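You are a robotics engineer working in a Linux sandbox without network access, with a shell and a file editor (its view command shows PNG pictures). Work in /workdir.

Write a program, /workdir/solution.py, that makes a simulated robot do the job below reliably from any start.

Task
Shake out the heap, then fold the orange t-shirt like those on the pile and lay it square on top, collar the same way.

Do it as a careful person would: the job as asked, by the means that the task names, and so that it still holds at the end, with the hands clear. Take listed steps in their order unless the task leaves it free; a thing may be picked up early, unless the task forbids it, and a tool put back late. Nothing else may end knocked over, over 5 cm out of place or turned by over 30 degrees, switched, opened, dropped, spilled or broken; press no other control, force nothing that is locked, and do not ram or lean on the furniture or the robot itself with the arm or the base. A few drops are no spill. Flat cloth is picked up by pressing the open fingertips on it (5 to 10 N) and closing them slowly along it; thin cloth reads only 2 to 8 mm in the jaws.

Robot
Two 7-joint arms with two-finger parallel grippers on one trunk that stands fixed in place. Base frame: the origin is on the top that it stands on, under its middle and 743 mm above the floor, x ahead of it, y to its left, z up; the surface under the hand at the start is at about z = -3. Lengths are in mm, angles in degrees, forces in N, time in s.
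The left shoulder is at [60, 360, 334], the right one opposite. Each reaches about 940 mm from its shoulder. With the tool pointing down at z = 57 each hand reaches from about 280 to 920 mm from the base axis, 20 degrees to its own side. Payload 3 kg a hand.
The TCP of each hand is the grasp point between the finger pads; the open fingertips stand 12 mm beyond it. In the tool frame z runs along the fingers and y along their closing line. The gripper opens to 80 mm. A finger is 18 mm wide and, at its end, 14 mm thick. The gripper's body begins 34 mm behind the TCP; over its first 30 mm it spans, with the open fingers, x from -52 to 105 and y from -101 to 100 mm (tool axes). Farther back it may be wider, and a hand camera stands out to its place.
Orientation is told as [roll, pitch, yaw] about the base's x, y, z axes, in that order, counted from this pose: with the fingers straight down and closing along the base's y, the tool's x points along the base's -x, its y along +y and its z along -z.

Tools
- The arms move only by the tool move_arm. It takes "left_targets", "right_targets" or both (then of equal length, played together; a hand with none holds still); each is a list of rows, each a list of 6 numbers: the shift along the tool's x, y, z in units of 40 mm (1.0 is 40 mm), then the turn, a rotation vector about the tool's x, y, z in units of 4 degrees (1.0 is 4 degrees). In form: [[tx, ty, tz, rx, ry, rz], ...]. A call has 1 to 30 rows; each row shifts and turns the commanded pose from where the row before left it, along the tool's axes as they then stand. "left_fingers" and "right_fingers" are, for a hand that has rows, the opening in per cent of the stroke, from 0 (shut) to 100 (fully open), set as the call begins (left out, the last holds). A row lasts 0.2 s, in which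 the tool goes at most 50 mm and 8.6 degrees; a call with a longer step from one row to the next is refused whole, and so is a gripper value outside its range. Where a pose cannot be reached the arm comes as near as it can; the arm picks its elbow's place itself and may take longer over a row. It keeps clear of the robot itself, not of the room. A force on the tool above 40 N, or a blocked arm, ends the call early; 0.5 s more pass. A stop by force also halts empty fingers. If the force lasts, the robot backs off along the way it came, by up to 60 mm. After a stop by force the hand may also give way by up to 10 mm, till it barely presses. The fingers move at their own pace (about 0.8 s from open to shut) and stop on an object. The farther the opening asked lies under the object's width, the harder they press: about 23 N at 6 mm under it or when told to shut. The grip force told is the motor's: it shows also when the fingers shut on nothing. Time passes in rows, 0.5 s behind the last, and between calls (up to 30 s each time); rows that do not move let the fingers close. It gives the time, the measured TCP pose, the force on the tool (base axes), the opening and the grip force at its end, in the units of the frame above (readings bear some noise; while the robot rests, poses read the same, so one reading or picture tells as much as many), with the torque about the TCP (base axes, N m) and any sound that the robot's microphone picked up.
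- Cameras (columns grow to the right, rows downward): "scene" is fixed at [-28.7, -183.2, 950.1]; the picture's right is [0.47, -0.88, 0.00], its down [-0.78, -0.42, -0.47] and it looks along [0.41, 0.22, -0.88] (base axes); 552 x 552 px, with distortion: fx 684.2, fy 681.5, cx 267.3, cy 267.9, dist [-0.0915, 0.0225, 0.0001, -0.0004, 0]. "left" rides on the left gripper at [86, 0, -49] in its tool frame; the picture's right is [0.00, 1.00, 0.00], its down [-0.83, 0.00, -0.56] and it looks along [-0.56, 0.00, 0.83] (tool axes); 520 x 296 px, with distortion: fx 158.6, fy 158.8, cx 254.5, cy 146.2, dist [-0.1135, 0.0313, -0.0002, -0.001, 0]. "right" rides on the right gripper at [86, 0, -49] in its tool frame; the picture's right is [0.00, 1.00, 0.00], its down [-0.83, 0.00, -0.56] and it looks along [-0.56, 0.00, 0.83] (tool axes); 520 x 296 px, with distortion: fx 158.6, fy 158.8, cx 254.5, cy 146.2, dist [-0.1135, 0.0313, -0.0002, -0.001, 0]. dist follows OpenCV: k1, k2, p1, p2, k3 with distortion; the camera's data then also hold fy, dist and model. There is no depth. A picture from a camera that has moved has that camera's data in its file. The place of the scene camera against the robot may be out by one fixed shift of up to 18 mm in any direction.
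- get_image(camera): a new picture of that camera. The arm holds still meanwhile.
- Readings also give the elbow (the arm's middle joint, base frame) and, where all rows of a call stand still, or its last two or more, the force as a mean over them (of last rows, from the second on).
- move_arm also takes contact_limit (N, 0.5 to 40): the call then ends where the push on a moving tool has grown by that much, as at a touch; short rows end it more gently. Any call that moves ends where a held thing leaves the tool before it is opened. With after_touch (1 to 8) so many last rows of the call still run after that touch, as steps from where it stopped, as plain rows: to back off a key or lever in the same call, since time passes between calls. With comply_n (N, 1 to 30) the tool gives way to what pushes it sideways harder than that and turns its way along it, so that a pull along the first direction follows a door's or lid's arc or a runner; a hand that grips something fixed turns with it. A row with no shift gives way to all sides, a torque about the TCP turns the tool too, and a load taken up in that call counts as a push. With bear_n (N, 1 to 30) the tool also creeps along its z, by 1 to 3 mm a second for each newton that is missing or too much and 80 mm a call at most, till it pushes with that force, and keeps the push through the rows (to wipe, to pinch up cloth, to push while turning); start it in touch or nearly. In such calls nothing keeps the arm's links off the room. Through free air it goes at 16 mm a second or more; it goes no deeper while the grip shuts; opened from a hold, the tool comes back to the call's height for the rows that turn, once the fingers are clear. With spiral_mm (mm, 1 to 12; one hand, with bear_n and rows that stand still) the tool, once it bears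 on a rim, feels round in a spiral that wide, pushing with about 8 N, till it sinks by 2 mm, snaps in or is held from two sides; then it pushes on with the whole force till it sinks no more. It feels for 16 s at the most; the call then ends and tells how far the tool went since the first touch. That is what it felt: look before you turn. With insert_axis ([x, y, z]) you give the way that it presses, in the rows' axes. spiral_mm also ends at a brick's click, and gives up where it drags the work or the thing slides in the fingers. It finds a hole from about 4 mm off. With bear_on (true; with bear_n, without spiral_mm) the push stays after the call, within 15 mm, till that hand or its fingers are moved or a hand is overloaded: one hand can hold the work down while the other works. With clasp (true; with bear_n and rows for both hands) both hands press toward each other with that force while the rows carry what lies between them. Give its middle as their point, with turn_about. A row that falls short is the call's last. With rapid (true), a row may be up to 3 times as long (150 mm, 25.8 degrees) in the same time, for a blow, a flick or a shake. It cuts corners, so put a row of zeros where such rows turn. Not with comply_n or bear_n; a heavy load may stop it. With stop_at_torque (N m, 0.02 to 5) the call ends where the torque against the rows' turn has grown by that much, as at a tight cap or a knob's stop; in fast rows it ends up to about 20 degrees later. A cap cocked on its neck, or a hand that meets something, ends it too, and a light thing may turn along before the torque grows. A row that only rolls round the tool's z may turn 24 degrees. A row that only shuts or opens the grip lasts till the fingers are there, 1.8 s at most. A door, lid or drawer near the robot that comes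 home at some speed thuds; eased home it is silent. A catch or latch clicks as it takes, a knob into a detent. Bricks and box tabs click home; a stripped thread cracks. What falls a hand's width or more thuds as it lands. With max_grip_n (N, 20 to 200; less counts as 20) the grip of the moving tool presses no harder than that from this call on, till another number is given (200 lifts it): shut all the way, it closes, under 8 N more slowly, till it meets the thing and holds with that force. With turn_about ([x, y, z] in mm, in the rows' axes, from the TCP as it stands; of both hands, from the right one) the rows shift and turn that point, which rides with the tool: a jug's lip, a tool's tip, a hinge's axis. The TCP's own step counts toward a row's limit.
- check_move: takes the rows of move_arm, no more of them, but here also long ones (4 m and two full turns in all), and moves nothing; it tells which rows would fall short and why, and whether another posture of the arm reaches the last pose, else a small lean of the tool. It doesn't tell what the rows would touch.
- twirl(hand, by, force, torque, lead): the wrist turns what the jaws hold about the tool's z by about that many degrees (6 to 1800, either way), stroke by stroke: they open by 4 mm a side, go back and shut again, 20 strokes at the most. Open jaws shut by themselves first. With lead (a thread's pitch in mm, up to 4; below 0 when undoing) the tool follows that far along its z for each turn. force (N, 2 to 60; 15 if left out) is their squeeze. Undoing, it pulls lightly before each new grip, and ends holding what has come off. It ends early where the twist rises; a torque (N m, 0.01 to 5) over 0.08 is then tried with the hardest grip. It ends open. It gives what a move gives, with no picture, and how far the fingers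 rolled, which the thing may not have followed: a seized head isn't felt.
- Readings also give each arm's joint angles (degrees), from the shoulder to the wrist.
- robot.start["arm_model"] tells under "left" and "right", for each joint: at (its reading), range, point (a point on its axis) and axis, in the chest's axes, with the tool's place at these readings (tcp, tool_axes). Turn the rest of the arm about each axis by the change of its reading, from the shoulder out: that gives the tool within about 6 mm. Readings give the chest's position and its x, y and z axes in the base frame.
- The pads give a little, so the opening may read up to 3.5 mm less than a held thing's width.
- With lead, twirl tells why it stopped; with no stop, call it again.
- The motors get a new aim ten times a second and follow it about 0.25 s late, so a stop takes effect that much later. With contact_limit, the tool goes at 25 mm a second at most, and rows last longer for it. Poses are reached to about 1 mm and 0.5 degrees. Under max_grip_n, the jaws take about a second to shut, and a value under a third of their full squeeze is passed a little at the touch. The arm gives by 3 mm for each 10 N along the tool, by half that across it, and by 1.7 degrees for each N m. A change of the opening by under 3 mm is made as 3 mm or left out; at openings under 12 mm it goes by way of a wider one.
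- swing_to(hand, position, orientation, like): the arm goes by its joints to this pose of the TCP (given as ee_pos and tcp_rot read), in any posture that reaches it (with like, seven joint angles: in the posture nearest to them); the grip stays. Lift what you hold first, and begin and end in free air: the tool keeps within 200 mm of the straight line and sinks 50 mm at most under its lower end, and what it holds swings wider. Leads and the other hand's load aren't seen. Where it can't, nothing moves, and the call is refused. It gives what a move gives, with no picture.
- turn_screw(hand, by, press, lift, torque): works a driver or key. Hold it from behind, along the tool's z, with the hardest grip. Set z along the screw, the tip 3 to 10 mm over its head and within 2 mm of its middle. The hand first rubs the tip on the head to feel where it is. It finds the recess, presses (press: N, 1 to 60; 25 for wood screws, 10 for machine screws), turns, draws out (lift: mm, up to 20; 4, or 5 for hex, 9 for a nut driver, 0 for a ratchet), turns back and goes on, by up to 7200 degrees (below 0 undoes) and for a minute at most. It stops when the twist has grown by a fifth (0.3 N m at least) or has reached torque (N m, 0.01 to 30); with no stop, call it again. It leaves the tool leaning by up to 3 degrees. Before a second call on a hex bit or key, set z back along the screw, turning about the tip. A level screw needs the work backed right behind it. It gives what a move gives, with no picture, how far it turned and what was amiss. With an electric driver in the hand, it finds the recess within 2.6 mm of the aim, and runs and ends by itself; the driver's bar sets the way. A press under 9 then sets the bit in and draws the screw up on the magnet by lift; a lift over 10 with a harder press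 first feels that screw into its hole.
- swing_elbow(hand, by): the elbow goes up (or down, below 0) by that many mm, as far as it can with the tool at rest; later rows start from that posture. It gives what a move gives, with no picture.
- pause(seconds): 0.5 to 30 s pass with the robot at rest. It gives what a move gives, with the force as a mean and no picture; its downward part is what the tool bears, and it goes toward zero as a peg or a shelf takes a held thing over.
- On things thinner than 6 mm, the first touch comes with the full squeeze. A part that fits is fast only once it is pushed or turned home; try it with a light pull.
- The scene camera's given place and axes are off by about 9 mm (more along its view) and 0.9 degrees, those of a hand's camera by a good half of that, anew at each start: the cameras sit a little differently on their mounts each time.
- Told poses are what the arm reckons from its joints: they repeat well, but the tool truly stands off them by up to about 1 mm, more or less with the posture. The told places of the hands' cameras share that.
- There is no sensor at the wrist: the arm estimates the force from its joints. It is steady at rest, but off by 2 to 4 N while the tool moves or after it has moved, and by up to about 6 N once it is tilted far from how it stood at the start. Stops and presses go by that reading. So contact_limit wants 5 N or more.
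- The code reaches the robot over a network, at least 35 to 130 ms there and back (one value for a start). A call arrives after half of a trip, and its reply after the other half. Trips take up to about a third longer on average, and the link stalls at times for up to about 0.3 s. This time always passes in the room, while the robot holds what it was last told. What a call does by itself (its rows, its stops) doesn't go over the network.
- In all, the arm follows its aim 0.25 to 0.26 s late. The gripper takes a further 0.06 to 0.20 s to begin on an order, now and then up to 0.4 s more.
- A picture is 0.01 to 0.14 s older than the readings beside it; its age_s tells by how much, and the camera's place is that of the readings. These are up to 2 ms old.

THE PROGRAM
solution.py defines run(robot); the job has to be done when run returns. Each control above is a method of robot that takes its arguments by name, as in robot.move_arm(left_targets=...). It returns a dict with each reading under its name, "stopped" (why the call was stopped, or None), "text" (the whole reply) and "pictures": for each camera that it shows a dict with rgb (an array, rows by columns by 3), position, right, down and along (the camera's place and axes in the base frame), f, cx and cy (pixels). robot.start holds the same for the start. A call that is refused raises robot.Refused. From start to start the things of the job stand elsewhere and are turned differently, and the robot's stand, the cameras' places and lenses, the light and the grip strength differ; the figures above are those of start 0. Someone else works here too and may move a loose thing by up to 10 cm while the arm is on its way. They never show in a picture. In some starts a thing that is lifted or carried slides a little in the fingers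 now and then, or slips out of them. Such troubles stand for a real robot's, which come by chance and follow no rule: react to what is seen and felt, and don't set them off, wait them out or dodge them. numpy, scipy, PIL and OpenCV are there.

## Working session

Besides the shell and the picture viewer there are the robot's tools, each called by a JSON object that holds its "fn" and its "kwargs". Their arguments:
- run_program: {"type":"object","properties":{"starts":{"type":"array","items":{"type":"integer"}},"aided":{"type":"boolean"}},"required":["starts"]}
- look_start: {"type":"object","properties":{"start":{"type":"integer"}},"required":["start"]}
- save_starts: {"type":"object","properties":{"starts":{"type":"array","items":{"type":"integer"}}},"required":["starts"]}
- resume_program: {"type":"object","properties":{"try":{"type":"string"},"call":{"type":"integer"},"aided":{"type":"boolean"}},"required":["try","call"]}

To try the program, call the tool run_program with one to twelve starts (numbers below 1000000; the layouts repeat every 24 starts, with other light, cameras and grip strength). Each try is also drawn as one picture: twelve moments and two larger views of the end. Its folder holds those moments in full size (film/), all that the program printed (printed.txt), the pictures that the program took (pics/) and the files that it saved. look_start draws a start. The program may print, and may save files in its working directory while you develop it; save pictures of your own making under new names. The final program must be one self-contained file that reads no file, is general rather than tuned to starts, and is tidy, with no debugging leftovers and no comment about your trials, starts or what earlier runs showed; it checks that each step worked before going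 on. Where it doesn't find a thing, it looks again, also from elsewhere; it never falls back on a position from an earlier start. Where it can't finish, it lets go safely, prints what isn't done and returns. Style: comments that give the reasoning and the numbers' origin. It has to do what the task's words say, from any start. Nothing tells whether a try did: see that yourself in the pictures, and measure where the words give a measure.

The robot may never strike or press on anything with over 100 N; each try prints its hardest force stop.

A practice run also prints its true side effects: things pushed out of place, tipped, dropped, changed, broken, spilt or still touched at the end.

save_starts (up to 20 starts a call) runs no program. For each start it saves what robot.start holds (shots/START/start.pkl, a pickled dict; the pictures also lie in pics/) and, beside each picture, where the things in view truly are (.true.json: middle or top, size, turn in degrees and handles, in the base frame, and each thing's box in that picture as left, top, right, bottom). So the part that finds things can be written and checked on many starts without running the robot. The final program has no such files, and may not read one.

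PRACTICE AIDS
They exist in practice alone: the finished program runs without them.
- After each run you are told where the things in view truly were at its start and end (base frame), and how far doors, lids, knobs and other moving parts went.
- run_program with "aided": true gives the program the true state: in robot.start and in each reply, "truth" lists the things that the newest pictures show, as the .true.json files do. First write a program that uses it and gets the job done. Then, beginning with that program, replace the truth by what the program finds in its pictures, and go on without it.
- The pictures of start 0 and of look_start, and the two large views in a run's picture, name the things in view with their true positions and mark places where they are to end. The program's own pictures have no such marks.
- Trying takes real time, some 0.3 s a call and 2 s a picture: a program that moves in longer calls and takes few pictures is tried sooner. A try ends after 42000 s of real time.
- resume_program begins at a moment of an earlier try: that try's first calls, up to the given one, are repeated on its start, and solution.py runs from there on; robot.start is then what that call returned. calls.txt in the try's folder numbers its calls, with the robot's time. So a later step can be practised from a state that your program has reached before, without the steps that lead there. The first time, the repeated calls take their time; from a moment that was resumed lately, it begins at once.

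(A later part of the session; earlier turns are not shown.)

View /workdir/view/a.jpg

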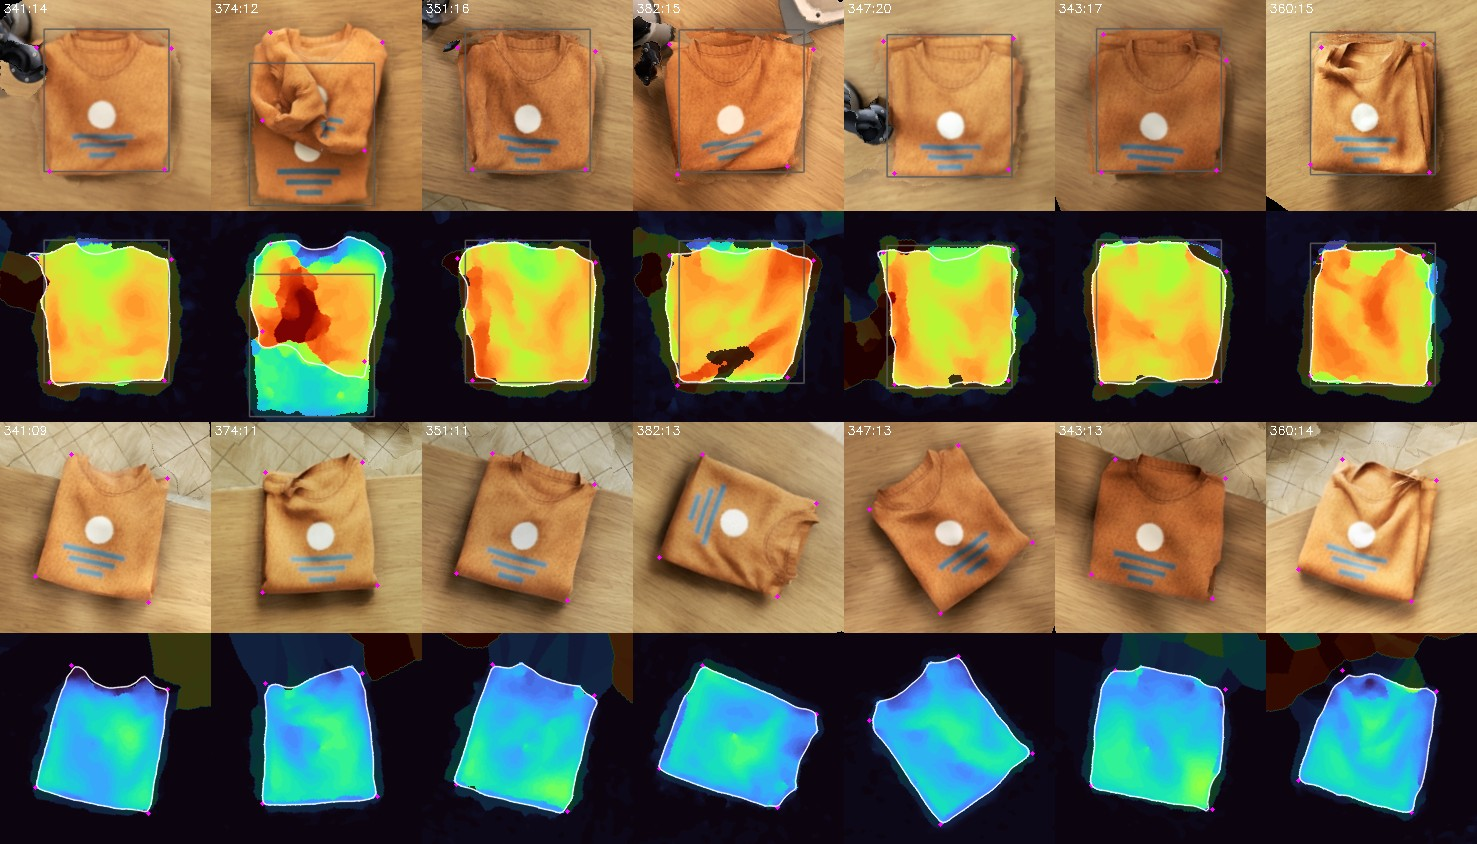

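```bash
cd /workdir; grep -nE "pile \(|LOOK" runs/043_start378/log.txt | cut -c1-150 | head -40
```

```text
19:[28s] pile (array([126.7, 195.3]), -75.03394071615722)
20:[28s] LOOK 1 ([[289.0, -12.0, -1.0], [270.0, 54.0, -2.0], [352.0, 137.0, 1.0], [340.0, 58.0, -2.0]], [326.0, 51.0, 66.0], 0.17, 101.0)
39:[396s] LOOK 2 ([[564.0, 37.0, 1.0], [428.0, 180.0, 3.0], [387.0, 475.0, -2.0], [494.0, 74.0, 2.0]], [387.0, 221.0, 28.0], 0.29, 50.0)
63:[721s] LOOK 3 ([[354.0, -195.0, 2.0], [411.0, 130.0, 19.0], [729.0, 113.0, 19.0], [260.0, 160.0, 0.0]], [519.0, 272.0, -1.0], 0.65, 26.0)
87:[987s] LOOK 4 ([[541.0, -118.0, 17.0], [326.0, -15.0, -1.0], [290.0, 366.0, 1.0], [775.0, 165.0, 15.0]], [570.0, 354.0, -1.0], 0.84, 26.0)
101:[1063s] LOOK 5 ([[489.0, -139.0, 15.0], [269.0, -55.0, 2.0], [241.0, 335.0, 1.0], [724.0, 144.0, 15.0]], [518.0, 330.0, -1.0], 0.87, 26.0)
116:[1121s] LOOK 6 ([[423.0, -175.0, 15.0], [203.0, -93.0, 4.0], [175.0, 298.0, 1.0], [658.0, 108.0, 15.0]], [452.0, 294.0, -1.0], 0.86, 27.0)
131:[1168s] LOOK 7 ([[437.0, -172.0, 20.0], [202.0, -79.0, 7.0], [184.0, 310.0, 0.0], [667.0, 122.0, 14.0]], [465.0, 315.0, -1.0], 0.89, 25.0)
146:[1213s] LOOK 8 ([[476.0, -150.0, 25.0], [203.0, -65.0, 7.0], [194.0, 325.0, 0.0], [678.0, 140.0, 14.0]], [475.0, 333.0, -1.0], 0.91, 31.0)
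161:[1271s] LOOK 9 ([[450.0, -166.0, 27.0], [173.0, -86.0, 4.0], [160.0, 307.0, 1.0], [651.0, 131.0, 14.0]], [437.0, 311.0, -1.0], 0.92, 29.0)
176:[1338s] LOOK 10 ([[437.0, -172.0, 27.0], [159.0, -97.0, 0.0], [147.0, 299.0, 1.0], [638.0, 124.0, 14.0]], [425.0, 305.0, -1.0], 0.92, 29.0)
191:[1388s] LOOK 11 ([[445.0, -180.0, 4.0], [160.0, -84.0, -1.0], [150.0, 307.0, 1.0], [636.0, 135.0, 14.0]], [427.0, 323.0, -1.0], 0.93, 17.0)
217:[1639s] LOOK 12 ([[542.0, -123.0, -1.0], [271.0, -3.0, -1.0], [291.0, 385.0, 1.0], [777.0, 180.0, 1.0]], [573.0, 370.0, -1.0], 0.98, 13.0)
231:[1684s] LOOK 13 ([[525.0, -139.0, -1.0], [243.0, -20.0, -1.0], [274.0, 374.0, 1.0], [755.0, 167.0, 3.0]], [552.0, 360.0, -1.0], 0.98, 14.0)
239:[1688s] LOOK 14 ([[525.0, -139.0, -1.0], [243.0, -20.0, -1.0], [274.0, 374.0, 1.0], [755.0, 167.0, 3.0]], [552.0, 360.0, -1.0], 0.98, 14.0)
258:[1829s] LOOK 15 ([[347.0, -29.0, 24.0], [243.0, -20.0, -1.0], [274.0, 374.0, 1.0], [445.0, 297.0, 19.0]], [553.0, 358.0, -1.0], 0.71, 26.0)
275:[1920s] LOOK 16 ([[426.0, -29.0, 23.0], [319.0, -18.0, -1.0], [349.0, 375.0, 1.0], [523.0, 297.0, 17.0]], [631.0, 358.0, -1.0], 0.71, 23.0)
294:[2017s] LOOK 17 ([[464.0, -49.0, 13.0], [438.0, -53.0, 12.0], [629.0, 246.0, 26.0], [551.0, 283.0, 9.0]], [631.0, 358.0, -1.0], 0.49, 27.0)
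300:[2020s] LOOK 18 ([[464.0, -49.0, 13.0], [438.0, -53.0, 12.0], [629.0, 246.0, 26.0], [551.0, 283.0, 9.0]], [631.0, 358.0, -1.0], 0.49, 27.0)
317:[2174s] LOOK 19 ([[503.0, -109.0, 14.0], [483.0, -129.0, 12.0], [447.0, 226.0, 25.0], [362.0, 207.0, 11.0]], [377.0, 313.0, -1.0], 0.49, 27.0)
363:[2318s] LOOK 20 ([[505.0, -111.0, 14.0], [485.0, -131.0, 12.0], [446.0, 225.0, 25.0], [362.0, 204.0, 12.0]], [377.0, 311.0, -1.0], 0.49, 27.0)
400:[2452s] LOOK 21 ([[504.0, -114.0, 14.0], [485.0, -134.0, 12.0], [440.0, 223.0, 24.0], [355.0, 200.0, 12.0]], [369.0, 307.0, -1.0], 0.49, 27.0)
432:[2560s] LOOK 22 ([[500.0, -112.0, 14.0], [480.0, -133.0, 12.0], [436.0, 226.0, 25.0], [352.0, 202.0, 11.0]], [366.0, 309.0, -1.0], 0.49, 27.0)
469:[2769s] LOOK 23 ([[508.0, -139.0, 13.0], [491.0, -161.0, 10.0], [392.0, -48.0, 10.0], [422.0, -80.0, 17.0]], [509.0, -159.0, 24.0], 0.25, 38.0)
765:[4034s] LOOK 24 ([[17.0, -139.0, 2.0], [-64.0, -98.0, 31.0], [-70.0, 9.0, 23.0], [-50.0, -52.0, 5.0]], [-34.0, -120.0, 13.0], 0.18, 143.0)
803:[4583s] LOOK 25 ([[17.0, -139.0, 2.0], [-64.0, -98.0, 31.0], [-70.0, 9.0, 23.0], [-50.0, -52.0, 5.0]], [-34.0, -120.0, 13.0], 0.18, 143.0)
810:[4694s] LOOK 26 ([[17.0, -139.0, 2.0], [-64.0, -98.0, 31.0], [-70.0, 9.0, 23.0], [-50.0, -52.0, 5.0]], [-34.0, -120.0, 13.0], 0.18, 143.0)
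```

```bash
cd /workdir && sed -n 95,229p src/30_vision.py; sed -n 1,110p src/35_shirt.py
```

```text
        known = np.flatnonzero(np.bincount(levels) > 30)
        if len(known):
            wood = {name: np.interp(self.layers["green"], 8 * known + 4,
                                    ndimage.median(self.on_plane(name, xy, z)[bare], levels, known))
                    for name in ("redness", "hue")}
            # Flat cloth is 0.55 redder than wood, and 0.11 farther in hue.
            redness, hue, trust = (self.layers[name] for name in ("redness", "hue", "trust"))
            self.layers["orange"] = ((redness / wood["redness"] - 1) / 0.55
                                     + trust * np.maximum(hue - wood["hue"], -0.11) / 0.11) / (1 + trust)

    def on_plane(self, layer, xy, z):
        """A layer's values at these places and heights; NaN where they aren't seen."""
        picture = self.picture
        ray = (xy - self.position[:2]) @ self.axes[:, :2].T + np.multiply.outer(z - self.position[2], self.axes[:, 2])
        depth = np.maximum(ray[..., 2], 1)
        x, y = ray[..., 0] / depth, ray[..., 1] / depth
        k1, k2, p1, p2, k3 = picture["dist"]
        r2 = x * x + y * y
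        bulge = 1 + r2 * (k1 + r2 * (k2 + r2 * k3))
        column = (x * bulge + 2 * p1 * x * y + p2 * (r2 + 2 * x * x)) * picture["f"] + picture["cx"]
        row = (y * bulge + p1 * (r2 + 2 * y * y) + 2 * p2 * x * y) * picture["fy"] + picture["cy"]
        column, row = (np.float32(np.clip(v, -9, 9999)) for v in (column, row))
        return cv2.remap(np.float32(self.layers[layer]), column, row, cv2.INTER_LINEAR,
                         borderMode=cv2.BORDER_CONSTANT, borderValue=np.nan)


def fused(views, xy, z):
    """How orange these places are by all views together; NaN where none shows them."""
    orange, trust = (np.array([view.on_plane(layer, xy, z) for view in views]) for layer in ("orange", "trust"))
    weight = np.nansum(trust * np.isfinite(orange), 0)
    return np.nansum(trust * np.clip(orange, -1, 0.8), 0) / np.where(weight > 0, weight, np.nan)


def mean_seen(maps, unseen=0.0):
    """The mean of several maps over those that show each place."""
    count = np.isfinite(maps).sum(0)
    return np.where(count, np.nansum(maps, 0) / np.maximum(count, 1), unseen)


def best_match(grid, values, pattern, reach, angles):
    """The frame in which pattern(local places) agrees best with a map, and how well."""
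    patch = Grid((0, 0), grid.cell * round(reach / grid.cell), grid.cell)
    found = []
    for angle in angles:
        kernel = np.float32(pattern(Frame((0, 0), angle).to_local(patch.xy)))
        score = cv2.filter2D(np.float32(values), -1, kernel, borderType=cv2.BORDER_CONSTANT)
        best = np.unravel_index(score.argmax(), score.shape)
        found.append((Frame(grid.xy[best], angle), score[best]))
    return max(found, key=lambda match: match[1])


def depth_in_box(local, size):
    return (np.asarray(size) / 2 - np.abs(local)).min(-1)


# ---------------------------------------------------------------- table and pile

TABLE_SIZE = (1200, 800)          # measured in top-down maps


def find_table(views):
    """The table top: wood just inside its edges and something else just outside."""
    grid = Grid((250, 0), 1100, 10)
    maps = np.array([view.on_plane("orange", grid.xy, 0) for view in views])
    maps[maps < -0.95] = np.nan       # the grey robot hides what is behind it
    wood = mean_seen(np.clip(maps + 0.3, -0.25, 0.25))

    def edges(local):
        depth = depth_in_box(local, TABLE_SIZE)
        return np.clip(depth / 10, -1, 1) * (np.abs(depth) < 50) + 0.15 * (depth > 0)

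    rough, _ = best_match(grid, wood, edges, 800, range(0, 180, 4))
    return best_match(grid, wood, edges, 800, rough.angle + np.arange(-3, 3.1, 0.75))[0]


# The folded shirts on the pile, in the frame of the top one (x toward the collar).
PILE_SIZE = (244, 215)
PILE_OUTLINE = box(-122, 134, -116, 116)      # with the shirt below, which lies a little askew
PILE_HEIGHT = 42
DISC, DISC_RADIUS = np.array([-22, 6]), 23.5  # the print: a white disc over three blue bars
BARS = ((-40, 53), (-57, 37), (-73, 21))      # each bar's x from the disc, and its half length
PRINT_MIDDLE, PRINT_REACH = DISC - (26, 0), 66


def ink(local):
    x, y = np.moveaxis(local - DISC, -1, 0)
    return np.any([np.hypot(x, y) < DISC_RADIUS] + [(abs(x - at) < 4.5) & (abs(y) < half) for at, half in BARS], 0)


def print_pattern(local):
    """Weights that set the print against the cloth about it."""
    inked = ink(local)
    plain = (abs(local - PRINT_MIDDLE).max(-1) < PRINT_REACH) & ~inked
    return plain / plain.sum() - inked / inked.sum()


def find_print(views, z, guess, reach):
    """The frame of a folded shirt within reach of a guess, by its print; None if that isn't seen."""
    def orange(xy):
        return mean_seen(np.clip([view.on_plane("orange", xy, z) for view in views], -1.3, 0.6), 0.6)

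    grid = Grid(guess.origin, reach + 110, 4)
    rough, _ = best_match(grid, orange(grid.xy) - 0.6, print_pattern, 132, guess.angle + np.arange(-42, 43, 6))
    local = Grid(PRINT_MIDDLE, PRINT_REACH, 2).xy

    def unlike(place, blur):
        maps = (ndimage.gaussian_filter(np.float32(m), blur).ravel() for m in (ink(local), orange(Frame.at(place).to_base(local))))
        return np.dot(*(unit(m - m.mean()) for m in maps))

    place = rough.place
    for blur in (4, 1.5):
        fit = optimize.minimize(unlike, place, blur, "Nelder-Mead",
                                options={"initial_simplex": place + 5 * np.eye(4, 3), "xatol": 0.1})
        place = fit.x
    return Frame.at(place) if fit.fun < -0.65 else None


def find_pile(views, table, table_z):
    """The top shirt of the pile, roughly: a cloth rectangle that bears the print."""
    grid = Grid(table.origin, 760, 6)
    allowed = depth_in_box(table.to_local(grid.xy), TABLE_SIZE) > -20
    maps = np.array([view.on_plane("orange", grid.xy, table_z + PILE_HEIGHT) for view in views])
    for layer in maps:
        cloth = ndimage.binary_fill_holes(ndimage.binary_closing(layer > 0.45, iterations=2))
        layer[(layer < -0.6) & ~cloth] = np.nan       # grey that is not the print: the robot
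    orange = np.where(allowed, mean_seen(np.clip(maps, -1, 1)), 0)

    def pile(local):
        depth = depth_in_box(local, PILE_SIZE) - 8
        inside, outside = (depth > 0) & (depth < 35), (depth < 0) & (depth > -35)
        return inside / inside.sum() - 0.5 * outside / outside.sum() + 0.6 * print_pattern(local)

    return best_match(grid, orange, pile, 210, range(0, 360, 10))[0]


# ---------------------------------------------------------------- the shirt's outline

class Shape:
    """An outline that the shirt should have at some stage, in its own frame."""

    def __init__(self, outline):
        self.outline, self.edge = outline, outline_points(outline, 12)
        self.middle, self.area = self.edge.mean(0), cv2.contourArea(np.float32(outline))
        self.grid = Grid(self.middle, 400, 2)
        self.depth_map = self.grid.depth_in(self.grid.fill(outline))

    def depth(self, local):
        return self.grid.sample(self.depth_map, local)

    def fit(self, cloth, guess):
        def misses(place):
            depth = self.depth(Frame.at(place).to_local(cloth.edge))
            return depth - np.clip(depth, 0, cloth.unseen)

        return Frame.at(optimize.least_squares(misses, guess.place, loss="cauchy", f_scale=8).x)

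    def flaw(self, cloth, frame):
        """How far the cloth sticks out of this outline or falls short of it; short sleeves count less."""
        lack = cloth.lack(frame.to_base(self.edge)) / np.where(abs(self.edge[:, 1]) <= HEM[1], 1, 3)
        return max(-self.depth(frame.to_local(cloth.edge)).min(), lack.max())


# The flat shirt, measured in top-down maps; x runs from the hem to the collar.
HEM, ARMPIT, CUFF_LOW, CUFF, SHOULDER_SEAM, NECK = HALF_SHIRT = np.array(
    [[0, 177], [277, 177], [275, 222], [355, 265], [430, 160], [468, 55]], float)
PRINT = np.array([300.0, 0])
MIRROR = np.array([1, -1])
CREASE = PILE_SIZE[1] / 2 - 6     # of the side folds, from the middle; they roll outward as the shirt is carried
HEM_CREASE = 76                   # narrower flaps would fall open at the hem while the folded shirt hangs
FLAT = Shape(np.vstack([HALF_SHIRT, [[456, 0]], HALF_SHIRT[::-1] * MIRROR]))
HALF_STRIP = np.array([[0, HEM_CREASE], [210, CREASE], [451, CREASE], NECK])
ONE_SIDE_IN = {side: Shape(np.vstack([HALF_STRIP, HALF_SHIRT[::-1] * MIRROR]) * (1, side)) for side in (1, -1)}
STRIP = Shape(np.vstack([HALF_STRIP, HALF_STRIP[::-1] * MIRROR]))
PACKET = Shape(box(-PILE_SIZE[0] / 2, PILE_SIZE[0] / 2, -CREASE, CREASE))
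PACKET_THICKNESS = 16
OVERHANG = 70                     # so much cloth may hang over the table's edge
BRINK = 10                        # and that edge is known to within this


class Cloth:
    """The shirt as seen from above: its mask in a map and its outline."""

    def __init__(self, grid, mask, orange, on_table):
        self.grid, self.mask, self.orange = grid, mask, orange
        self.depth = grid.depth_in(mask)
        self.edge = outline_points(ndimage.gaussian_filter1d(grid.outline(mask), 1.5, axis=0, mode="wrap"), 6)
        self.middle = grid.xy[mask].mean(0)
        self.area = mask.sum() * grid.cell ** 2
        self.inked = (self.depth > 10) & (orange < -0.2)
        # Where the outline runs along the table's edge, more cloth may hang down out of sight.
        self.unseen = OVERHANG * (grid.sample(on_table, self.edge) < BRINK)
        brink = on_table < BRINK
        hanging = brink & (grid.depth_in(mask & brink) > np.maximum(1.5 * (on_table - BRINK), -OVERHANG))
        self.lacking = np.maximum(-grid.depth_in(mask | hanging), 0)

    def lack(self, points):
        """How far the cloth falls short of these points."""
        return self.grid.sample(self.lacking, points)

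    def corner(self, near, outward):
        """The point of the outline that juts out most in a direction, near a given one."""
        apart = self.edge - near
        return self.edge[np.argmax(apart @ outward - norm(apart) ** 2 / 90)]

    def edge_from(self, frame, start, toward):
        """Where a ray last leaves the cloth, all in a frame's own axes."""
        ray = start + np.arange(400)[::-1, None] * np.asarray(toward)
        return ray[np.minimum(self.grid.sample(self.depth, frame.to_base(ray)), 0).argmax()]

    def cut_off(self):
        """The points of the outline at which the pictures end."""
        return self.edge[self.grid.sample(self.grid.depth_in(np.isnan(self.orange)), self.edge) > -6]

    def ends(self):
        """The two points of the outline that are farthest apart."""
        apart = norm(self.edge[:, None] - self.edge)
        return self.edge[list(np.unravel_index(apart.argmax(), apart.shape))]

    def tips(self):
        """Lobes and corners, the one with the narrowest neck first: it is likely a sleeve."""
        hull = self.grid.fill(cv2.convexHull(np.float32(self.edge))[:, 0])
        notch = self.grid.sample(self.grid.depth_in(hull), self.edge)
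        lobes = []
        for steps in range(8, 20):
            before, after = np.roll(self.edge, steps, 0), np.roll(self.edge, -steps, 0)
            in_cloth = self.grid.sample(self.depth, (before + after) / 2) > 0
            set_off = 40 + np.minimum(np.roll(notch, steps), np.roll(notch, -steps)) - notch
            lobes.append(in_cloth * set_off * steps / (norm(after - before) + 20))
        lobes = ndimage.gaussian_filter1d(np.max(lobes, axis=0), 1, mode="wrap")
        peaks = np.flatnonzero(lobes == ndimage.maximum_filter1d(lobes, 17, mode="wrap"))
        return self.edge[peaks[np.argsort(-lobes[peaks])]]

    def shows_print(self):
        return self.inked.sum() * self.grid.cell ** 2 > 400

    def toward_collar(self):
        """The heading from the print's bars to its disc, which is its thickest part."""
        depth = self.grid.depth_in(self.inked)
        return angle_of(self.grid.xy[depth > 0.7 * depth.max()].mean(0) - self.grid.xy[self.inked].mean(0))


class Lie:
    """The shirt lying flat but for one straight fold, which may also miss it altogether."""

    def __init__(self, numbers):
```

```bash
cd /workdir && grep -E "LOOK|SMOOTH|FLAT|LIE|PLANS|READY|FAIL|SETBACK" runs/043_start369/log.txt | sed -E 's/LOOK ([0-9]+) .*\], ([0-9.]+), ([0-9.]+)\)/LOOK \1 \2/' | cut -c1-150; REACH=430 python3 dev/show.py view/a.jpg 8 185 runs/043_start369 runs/043_start378:3:13
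```

```text
[25s] LOOK 1 0.17
[29s] PLANS 60 [13.5 12.2 11.8  9.7  8.3  7.7]
[42s] READY 13 ['left'] arms@6=44 farl@5=45 jointL@5=45
[412s] LOOK 2 0.4
[417s] PLANS 50 [-18.7 -19.  -19.3 -20.5 -20.7 -22.1]
[464s] READY -21 ['right', 'left'] pilel@0=7 fingl@0=7 arms@11=11
[828s] SETBACK , approached as far as the arm can: row 25 (row 25: the arm would meet the other arm; short by 5.0 mm and 4.0 degrees)
[884s] SETBACK , approached as far as the arm can: row 10 (row 10: the arm would meet the robot's body; short by 5.0 mm and 1.0 degrees)
[911s] SETBACK , approached as far as the arm can: row 8 (row 8: the arm would meet the robot's body; short by 3.0 mm and 0.0 degrees)
[926s] SETBACK , approached as far as the arm can: row 7 (row 7: the arm would meet the robot's body; short by 3.0 mm and 0.0 degrees)
[940s] FAIL a hand fell short of its aim {'left': array([  14.5, -212.8,   63.6,  -65.7,    4.1,    5.5]), 'right': array([ 485.4, -487.1,   65.3,  14
[954s] SETBACK , approached as far as the arm can: row 2 (row 2: the arm would meet the other arm; short by 18.0 mm and 0.0 degrees)
[970s] LOOK 3 0.7
[971s] LIE [ 292.4 -275.9  103.4  135.3   75.1] 7.084140928989177 129483 False
[977s] PLANS 40 [ -3.1  -4.8  -5.3 -17.2 -19.5 -23.3]
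[987s] READY -3 ['left', 'right'] arms@8=-3 mastL@8=9 jointR@8=14
[1220s] LOOK 4 0.91
[1221s] SMOOTH [19.   0.  27.   0.   4.3  4.9] 2
[1228s] READY 5 ['left'] arms@1=-18 mastL@1=-4 fingl@0=23
[1287s] SETBACK , approached as far as the arm can: row 2 (row 2: the arm would meet the robot's body; short by 7.0 mm and 2.0 degrees)
[1296s] SETBACK , approached as far as the arm can: row 1 (row 1: the arm would meet the robot's body; short by 7.0 mm and 2.0 degrees)
[1307s] SETBACK , approached as far as the arm can: row 1 (row 1: the arm would meet the robot's body; short by 7.0 mm and 2.0 degrees)
[1318s] FAIL a hand fell short of its aim {'left': array([ 108.4, -229.8,   13.6, -237.7,   21.3,    0. ])} t: 237.5 | left_ee_pos: [131.9, -218.9, 14
[1402s] LOOK 5 0.91
[1402s] SMOOTH [19.4  0.  30.3  0.   4.4  1.5] 0
[1407s] READY 33 ['left'] farl@1=14 jointL@1=14 arms@1=28
[1461s] LOOK 6 0.93
[1461s] SMOOTH [13.1  0.  34.3  0.   0.   0. ] None
[1461s] FLAT False flaw 23.099421854751196 [-88.4 -46.7]
[1462s] LIE [ 309.9 -173.1  133.7   72.8  208.4] 6.028409545408954 173169 False
[1471s] PLANS 40 [-12.4 -13.6 -14.1 -17.4 -17.8 -18.8]
[1483s] READY -12 ['left', 'right'] fingl@0=2 mastR@8=14 farl@12=18
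[1696s] SETBACK , approached as far as the arm can: row 15 (row 15: joint 1 at its end (1 is at the shoulder); short by 18.0 mm and 0.0 degrees)
[1710s] SETBACK , approached as far as the arm can: row 1 (row 1: joint 1 at its end (1 is at the shoulder); short by 20.0 mm and 0.0 degrees)
[1725s] SETBACK , approached as far as the arm can: row 1 (row 1: joint 1 at its end (1 is at the shoulder); short by 20.0 mm and 0.0 degrees)
[1742s] FAIL a hand fell short of its aim {'left': array([ 535.5, -255.6,   16.9, -147. ,    0.3,    2.4]), 'right': array([ 266.9, -430. ,   16.9,   
[1753s] SETBACK , approached as far as the arm can: row 1 (row 1: joint 1 at its end (1 is at the shoulder); short by 11.0 mm and 1.0 degrees)
[1770s] SETBACK , approached as far as the arm can: row 1 (row 1: joint 1 at its end (1 is at the shoulder); short by 16.0 mm and 2.0 degrees)
[1795s] SETBACK , approached as far as the arm can: row 1 (row 1: joint 1 at its end (1 is at the shoulder); short by 22.0 mm and 2.0 degrees)
[1813s] FAIL a hand fell short of its aim {'left': array([ 552. , -225. ,   48.9, -134.1,    0. ,   -0. ]), 'right': array([ 354. , -429. ,   48.9,   
[1839s] LOOK 7 0.67
[1839s] LIE [ 283.9 -134.5  129.6  166.   118.2] 22.43511162556108 128376 False
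[1842s] PLANS 60 [38.7 37.4 37.1 32.1 32.1 32. ]
[1848s] READY 39 ['right'] piler@12=28 nearr@9=128 jointR@9=128
[2028s] LOOK 8 0.42
[2032s] PLANS 50 [  2.6   1.8   1.4  -9.5 -11.4 -11.8]
[2038s] READY 3 ['left', 'right'] nearr@8=25 jointR@8=25 pilel@11=28
[2269s] LOOK 9 0.66
[2270s] LIE [ 467.2 -208.4  229.3  139.6   62. ] 5.299475043296424 123021 False
[2276s] PLANS 40 [ 5.9  5.7  5.7 -7.6 -8.1 -9.1]
[2286s] READY 6 ['right', 'left'] mastL@11=14 pilel@0=15 jointR@12=15
[2555s] LOOK 10 0.91
[2555s] SMOOTH [46.9  0.   0.   0.   0.   0.4] 0
[2559s] READY 33 ['left'] pilel@0=-9 jointL@1=69 nearl@1=92
[2622s] LOOK 11 0.94
[2622s] SMOOTH [30.1  2.   0.   0.   0.   0.8] 0
[2626s] READY 24 ['left'] pilel@0=-9 fingl@0=36 jointL@1=39
[2680s] LOOK 12 0.95
[2680s] SMOOTH [44.5  2.3  0.   0.   0.   0.1] None
[2680s] FLAT False flaw 44.45247779370628 [-107.5   -6.7]
[2681s] LIE [ 359.6 -111.3  321.5  122.   221.4] 4.657016711720497 172080 False
[2689s] PLANS 40 [-30.7 -31.6 -32.7 -38.2 -39.6 -41.7]
[2702s] READY -31 ['right', 'left'] piler@0=-9 fingr@0=9 jointR@12=15
[2977s] LOOK 13 0.91
[2977s] SMOOTH [66.8  0.   0.   0.   0.   0. ] 0
[2989s] READY -23 ['right'] jointR@1=-7 selfR@1=7 nearr@1=18
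[3059s] LOOK 14 0.86
[3059s] SMOOTH [22.9  0.   1.   0.  18.6 16.1] 4
[3095s] READY 33 ['left'] jointL@1=37 mastL@1=107 arms@0=117
[3142s] LOOK 15 0.89
[3142s] SMOOTH [39.   0.   0.   0.   0.  16.2] 0
[3143s] SMOOTH [39.   0.   0.   0.   0.  16.2] 5
[3146s] READY 33 ['left'] pilel@1=115 mastL@0=152 jointR@0=161
[3174s] LOOK 16 0.92
[3174s] SMOOTH [48.5  0.   0.   0.   0.   0. ] None
[3174s] FLAT False flaw 66.96415254866915 [-32.1 -17. ]
[3174s] LIE [ 298.8 -304.7   84.8  117.9  174.1] 7.651848779271128 171567 False
[3182s] PLANS 40 [-23.4 -25.5 -27.1 -34.3 -34.8 -36.4]
[3195s] READY -23 ['left', 'right'] fingl@0=-2 arms@6=3 mastL@8=12
```

View /workdir/view/a.jpg

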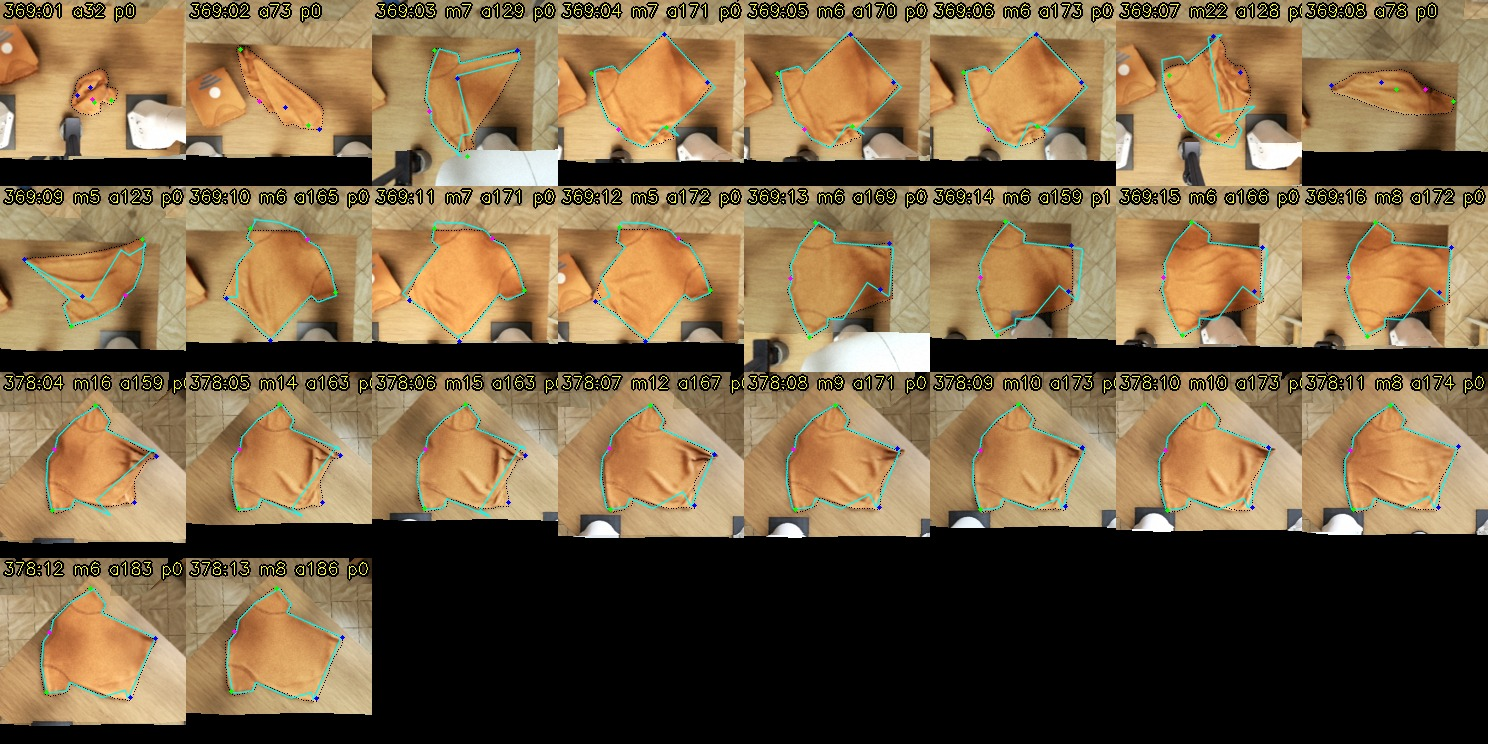

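```bash
cd /workdir && for s in 374 352; do echo "== $s"; n=$(grep -n "carry>pinch" runs/043_start$s/log.txt | head -1 | cut -d: -f1); head -$n runs/043_start$s/log.txt | grep -E "eased|READY" | tail -9 | cut -c1-170| sort -k3 -n -r | head -4; tail -n +$n runs/043_start$s/log.txt | head -13 | sed -E 's/F\[[^]]*\] //g' | cut -c1-330; done
```

```text
== 374
[2135s] eased -20 [] ['right', 'left'] [ 4.2 16.6  3.3] mastL@10=-3 arms@6=17 jointR@4=25
[2124s] eased -24 [] ['right', 'left'] [ 8.4 15.8  9.4] mastL@9=-6 arms@6=17 pilel@8=20
[2103s] eased -28 [] ['right', 'left'] [11.5 13.2 13.4] mastL@9=-9 arms@6=27 jointR@5=44
[2144s] eased -32 [] ['right', 'left'] [11.1 13.3  9.7] mastL@9=-11 arms@6=25 jointR@5=33
[2282s] t=662.4 carry>pinch 2 0 {'max_grip_n': 20}  r:[316.0, -90.2, 16.6, 34.8, -4.2, -4.8] w7.3 J[ 52  21 -12 155] l:[452.7, 8.5, 19.5, 35.1, 21.1, -4.3] w9.1 J[ 18  34  19 126]
[2303s] t=663.2 pinch>stay 1 None   r:[316.1, -90.0, 16.6, 34.8, -4.2, -4.8] w7.3 J[ 52  21 -12 155] l:[452.9, 8.2, 19.1, 35.0, 21.1, -4.3] w7.3 J[ 18  34  19 126]
[2321s] t=664.0 pinch>stay 1 None   r:[316.1, -90.0, 16.6, 34.8, -4.2, -4.8] w7.3 J[ 52  21 -12 155] l:[452.9, 8.2, 19.1, 35.0, 21.1, -4.3] w7.3 J[ 18  34  19 126]
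[2425s] t=670.7 carry>bear 30 None   r:[-48.2, -241.3, 417.1, 30.6, 5.4, -21.3] w5.9 J[ 50 -85  35 146] l:[101.7, -154.5, 415.7, 32.7, 33.7, -0.1] w7.0 J[ 43 -16  29 126]
[2462s] t=673.1 carry>bear 9 None   r:[-281.2, -272.8, 375.6, 46.2, 18.7, -21.0] w5.9 J[ 58 -81  54 131] l:[-130.7, -186.9, 375.9, 35.2, 65.1, 17.8] w7.0 J[ 56  -3  38 128]
[2466s] pile (array([ 2.9, -3.9]), 1.9888385486951847)
[2531s] t=678.2 carry>bear 20 None   r:[-322.3, -200.8, 188.5, 43.4, 14.3, -13.2] w5.9 J[ 58 -80  80 139] l:[-173.2, -113.7, 189.2, 36.1, 73.7, 43.2] w6.6 J[ 59  27  38 128]
[2625s] t=684.0 bring_nearer>carry 26 None   r:[-391.1, -86.1, 65.7, 44.6, -0.8, -17.6] w5.9 J[ 34 -81 100 111] l:[-235.9, -93.8, 141.8, 30.0, 58.7, 53.1] w6.3 J[ 71  37  35 118]
[2654s] t=686.5 carry>release 9 32   r:[-409.1, -55.4, 117.7, 44.9, -3.5, -16.8] w32.2 J[ 30 -79  96 105] l:[-232.8, -97.4, 194.2, 29.0, 61.5, 53.0] w32.2 J[ 67  31  38 119]
[2659s] t=693.1 bring_nearer>carry 30 None   r:[29.7, -225.1, 432.3, 25.0, 1.7, -21.7] w32.2 J[ 65 -70  21 149] l:[182.3, -145.7, 431.1, 31.6, 23.8, -5.2] w32.2 J[ 35 -15  31 121]
[2660s] t=694.0 bring_nearer>carry 1 None   r:[54.2, -221.1, 437.6, 23.4, -0.2, -21.5] w32.2 J[ 64 -69  19 149] l:[207.4, -139.9, 438.1, 31.4, 20.5, -7.8] w32.2 J[ 35 -16  28 121]
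[2662s] swing left [400. 480. 400.   0.   0.   0.] 697.3 [-18.6, -35.9, -0.8, 142.7, -0.4, 73.3, -19.3] None
[2664s] swing right [-321.9  -97.5  200.   150.    17.     0. ] 700.6 [135.5, 5.4, 10.6, 130.4, -2.6, 61.2, -2.3] None
== 352
[2755s] eased -21 [] ['right', 'left'] [39.4 60.2 52.2] arms@6=1 jointR@6=6 mastL@10=7
[2705s] eased -31 [] ['right', 'left'] [14.8 26.4 10.1] arms@5=-11 pilel@9=-3 mastL@9=2
[2737s] eased -45 [] ['right', 'left'] [ 8.5 22.6 20.6] arms@6=-6 mastL@6=8 jointR@5=10
[2803s] READY -55 ['right', 'left'] arms@6=1 jointR@6=6 mastL@9=7
[2899s] t=735.1 carry>pinch 2 0 {'max_grip_n': 20}  r:[482.0, 113.6, 17.2, 37.8, -13.4, -4.6] w8.6 J[ 57  41  -8 114] l:[615.9, 217.8, 17.5, 37.8, 12.8, -4.8] w6.8 J[  0  38  11 115]
[2918s] t=736.5 pinch>stay 1 None   r:[481.8, 113.8, 17.4, 37.8, -13.5, -4.6] w7.9 J[ 57  41  -8 114] l:[615.8, 217.8, 17.5, 37.8, 12.8, -4.8] w6.8 J[  0  38  11 116]
[2992s] t=743.1 carry>bear 30 None   r:[179.7, -121.6, 477.3, 63.3, 38.4, -53.5] w7.6 J[ 61 -31  25 134] l:[324.9, -32.2, 474.3, 26.5, 21.4, -12.5] w6.5 J[ 20 -22  22 122]
[3061s] t=749.5 carry>bear 29 None   r:[-230.6, -358.3, 400.7, 43.8, -26.3, 28.4] w6.5 J[123 -93  53 152] l:[-90.0, -258.1, 402.6, -54.1, 8.2, -40.8] w6.5 J[ 48   4  50 113]
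[3065s] pile (array([-0.9,  2.1]), 1.3649489195530577)
[3132s] t=756.5 carry>bear 30 None   r:[-241.1, -344.6, 256.7, 398.8, 3.2, 7.4] w6.5 J[126 -73  57 167] l:[-97.3, -244.1, 255.3, -39.0, 27.2, -56.7] w6.1 J[ 45  19  56 125]
[3195s] t=763.2 carry>bear 30 None   r:[-257.7, -319.6, 227.6, 48.4, 50.6, -34.7] w6.1 J[105 -12  41 151] l:[-117.6, -220.1, 228.7, -21.6, 57.6, -31.9] w6.1 J[ 47  24  52 124]
[3261s] t=769.8 carry>bear 30 None   r:[-273.5, -297.3, 199.9, 242.7, 82.0, 107.1] w6.1 J[112  44  44 115] l:[-132.5, -196.3, 199.5, -8.7, 87.3, -10.6] w5.8 J[ 44  43  49 119]
[3293s] t=772.5 carry>bear 10 None   r:[-281.1, -288.4, 190.9, 242.7, 66.3, 90.3] w6.1 J[115  52  49 107] l:[-139.8, -188.3, 191.4, -179.9, 82.4, -179.2] w6.1 J[ 43  51  49 116]
[3313s] t=774.2 bring_nearer>carry 30 None   r:[-282.1, -286.1, 187.9, 246.0, 64.7, 87.0] w5.8 J[117  53  50 106] l:[-139.5, -187.8, 189.6, -183.6, 82.3, -176.9] w6.1 J[ 35  65  60 113]
[3313s] SETBACK , approached as far as the arm can: row 3 (row 3: the arm would meet the robot's body; short by 1.0 mm and 3.0 degrees)
right_ee_pos: [-282.1, -286.1, 187.9]
right_tcp_rot: [87.0, 64.7, -114.0]
```

```bash
cd /workdir && cat dev/t34.py; python3 dev/t34.py 5 11 14 15 16 17 18 22 2>&1 | tail -3
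```

```text
import sys,pickle; sys.path.insert(0,'/workdir/dev')
from sol import *
from tile import tile
L=pickle.load(open('dev/lay.pkl','rb')); ims=[];names=[]
for n in [1,3,4,6,10,12,13,2,8,9,19,20,21,0,7,23,5,11,14,15,16,17,18,22]:
    to,ta,po,pa=L[n]; T,P=Frame(to,ta),Frame(po,pa); g=Grid((250,0),800,10); im=np.full(g.shape+(3,),255,np.uint8)
    def f(p,c): cv2.fillPoly(im,[np.int32(g.index(p)[:,::-1]*16)],c,cv2.LINE_AA,4)
    f(T.to_base(box(-600,600,-400,400)),(170,200,220))
    for r in ROBOT_FEET: f(r,(80,80,80))
    f(P.to_base(PACKET.outline),(0,120,255)); f(P.to_base(box(90,122,-50,50)),(0,0,120))
    ims.append(im[::-1,::-1]); names.append(n)
tile(ims,8,'view/a.jpg',names)
```

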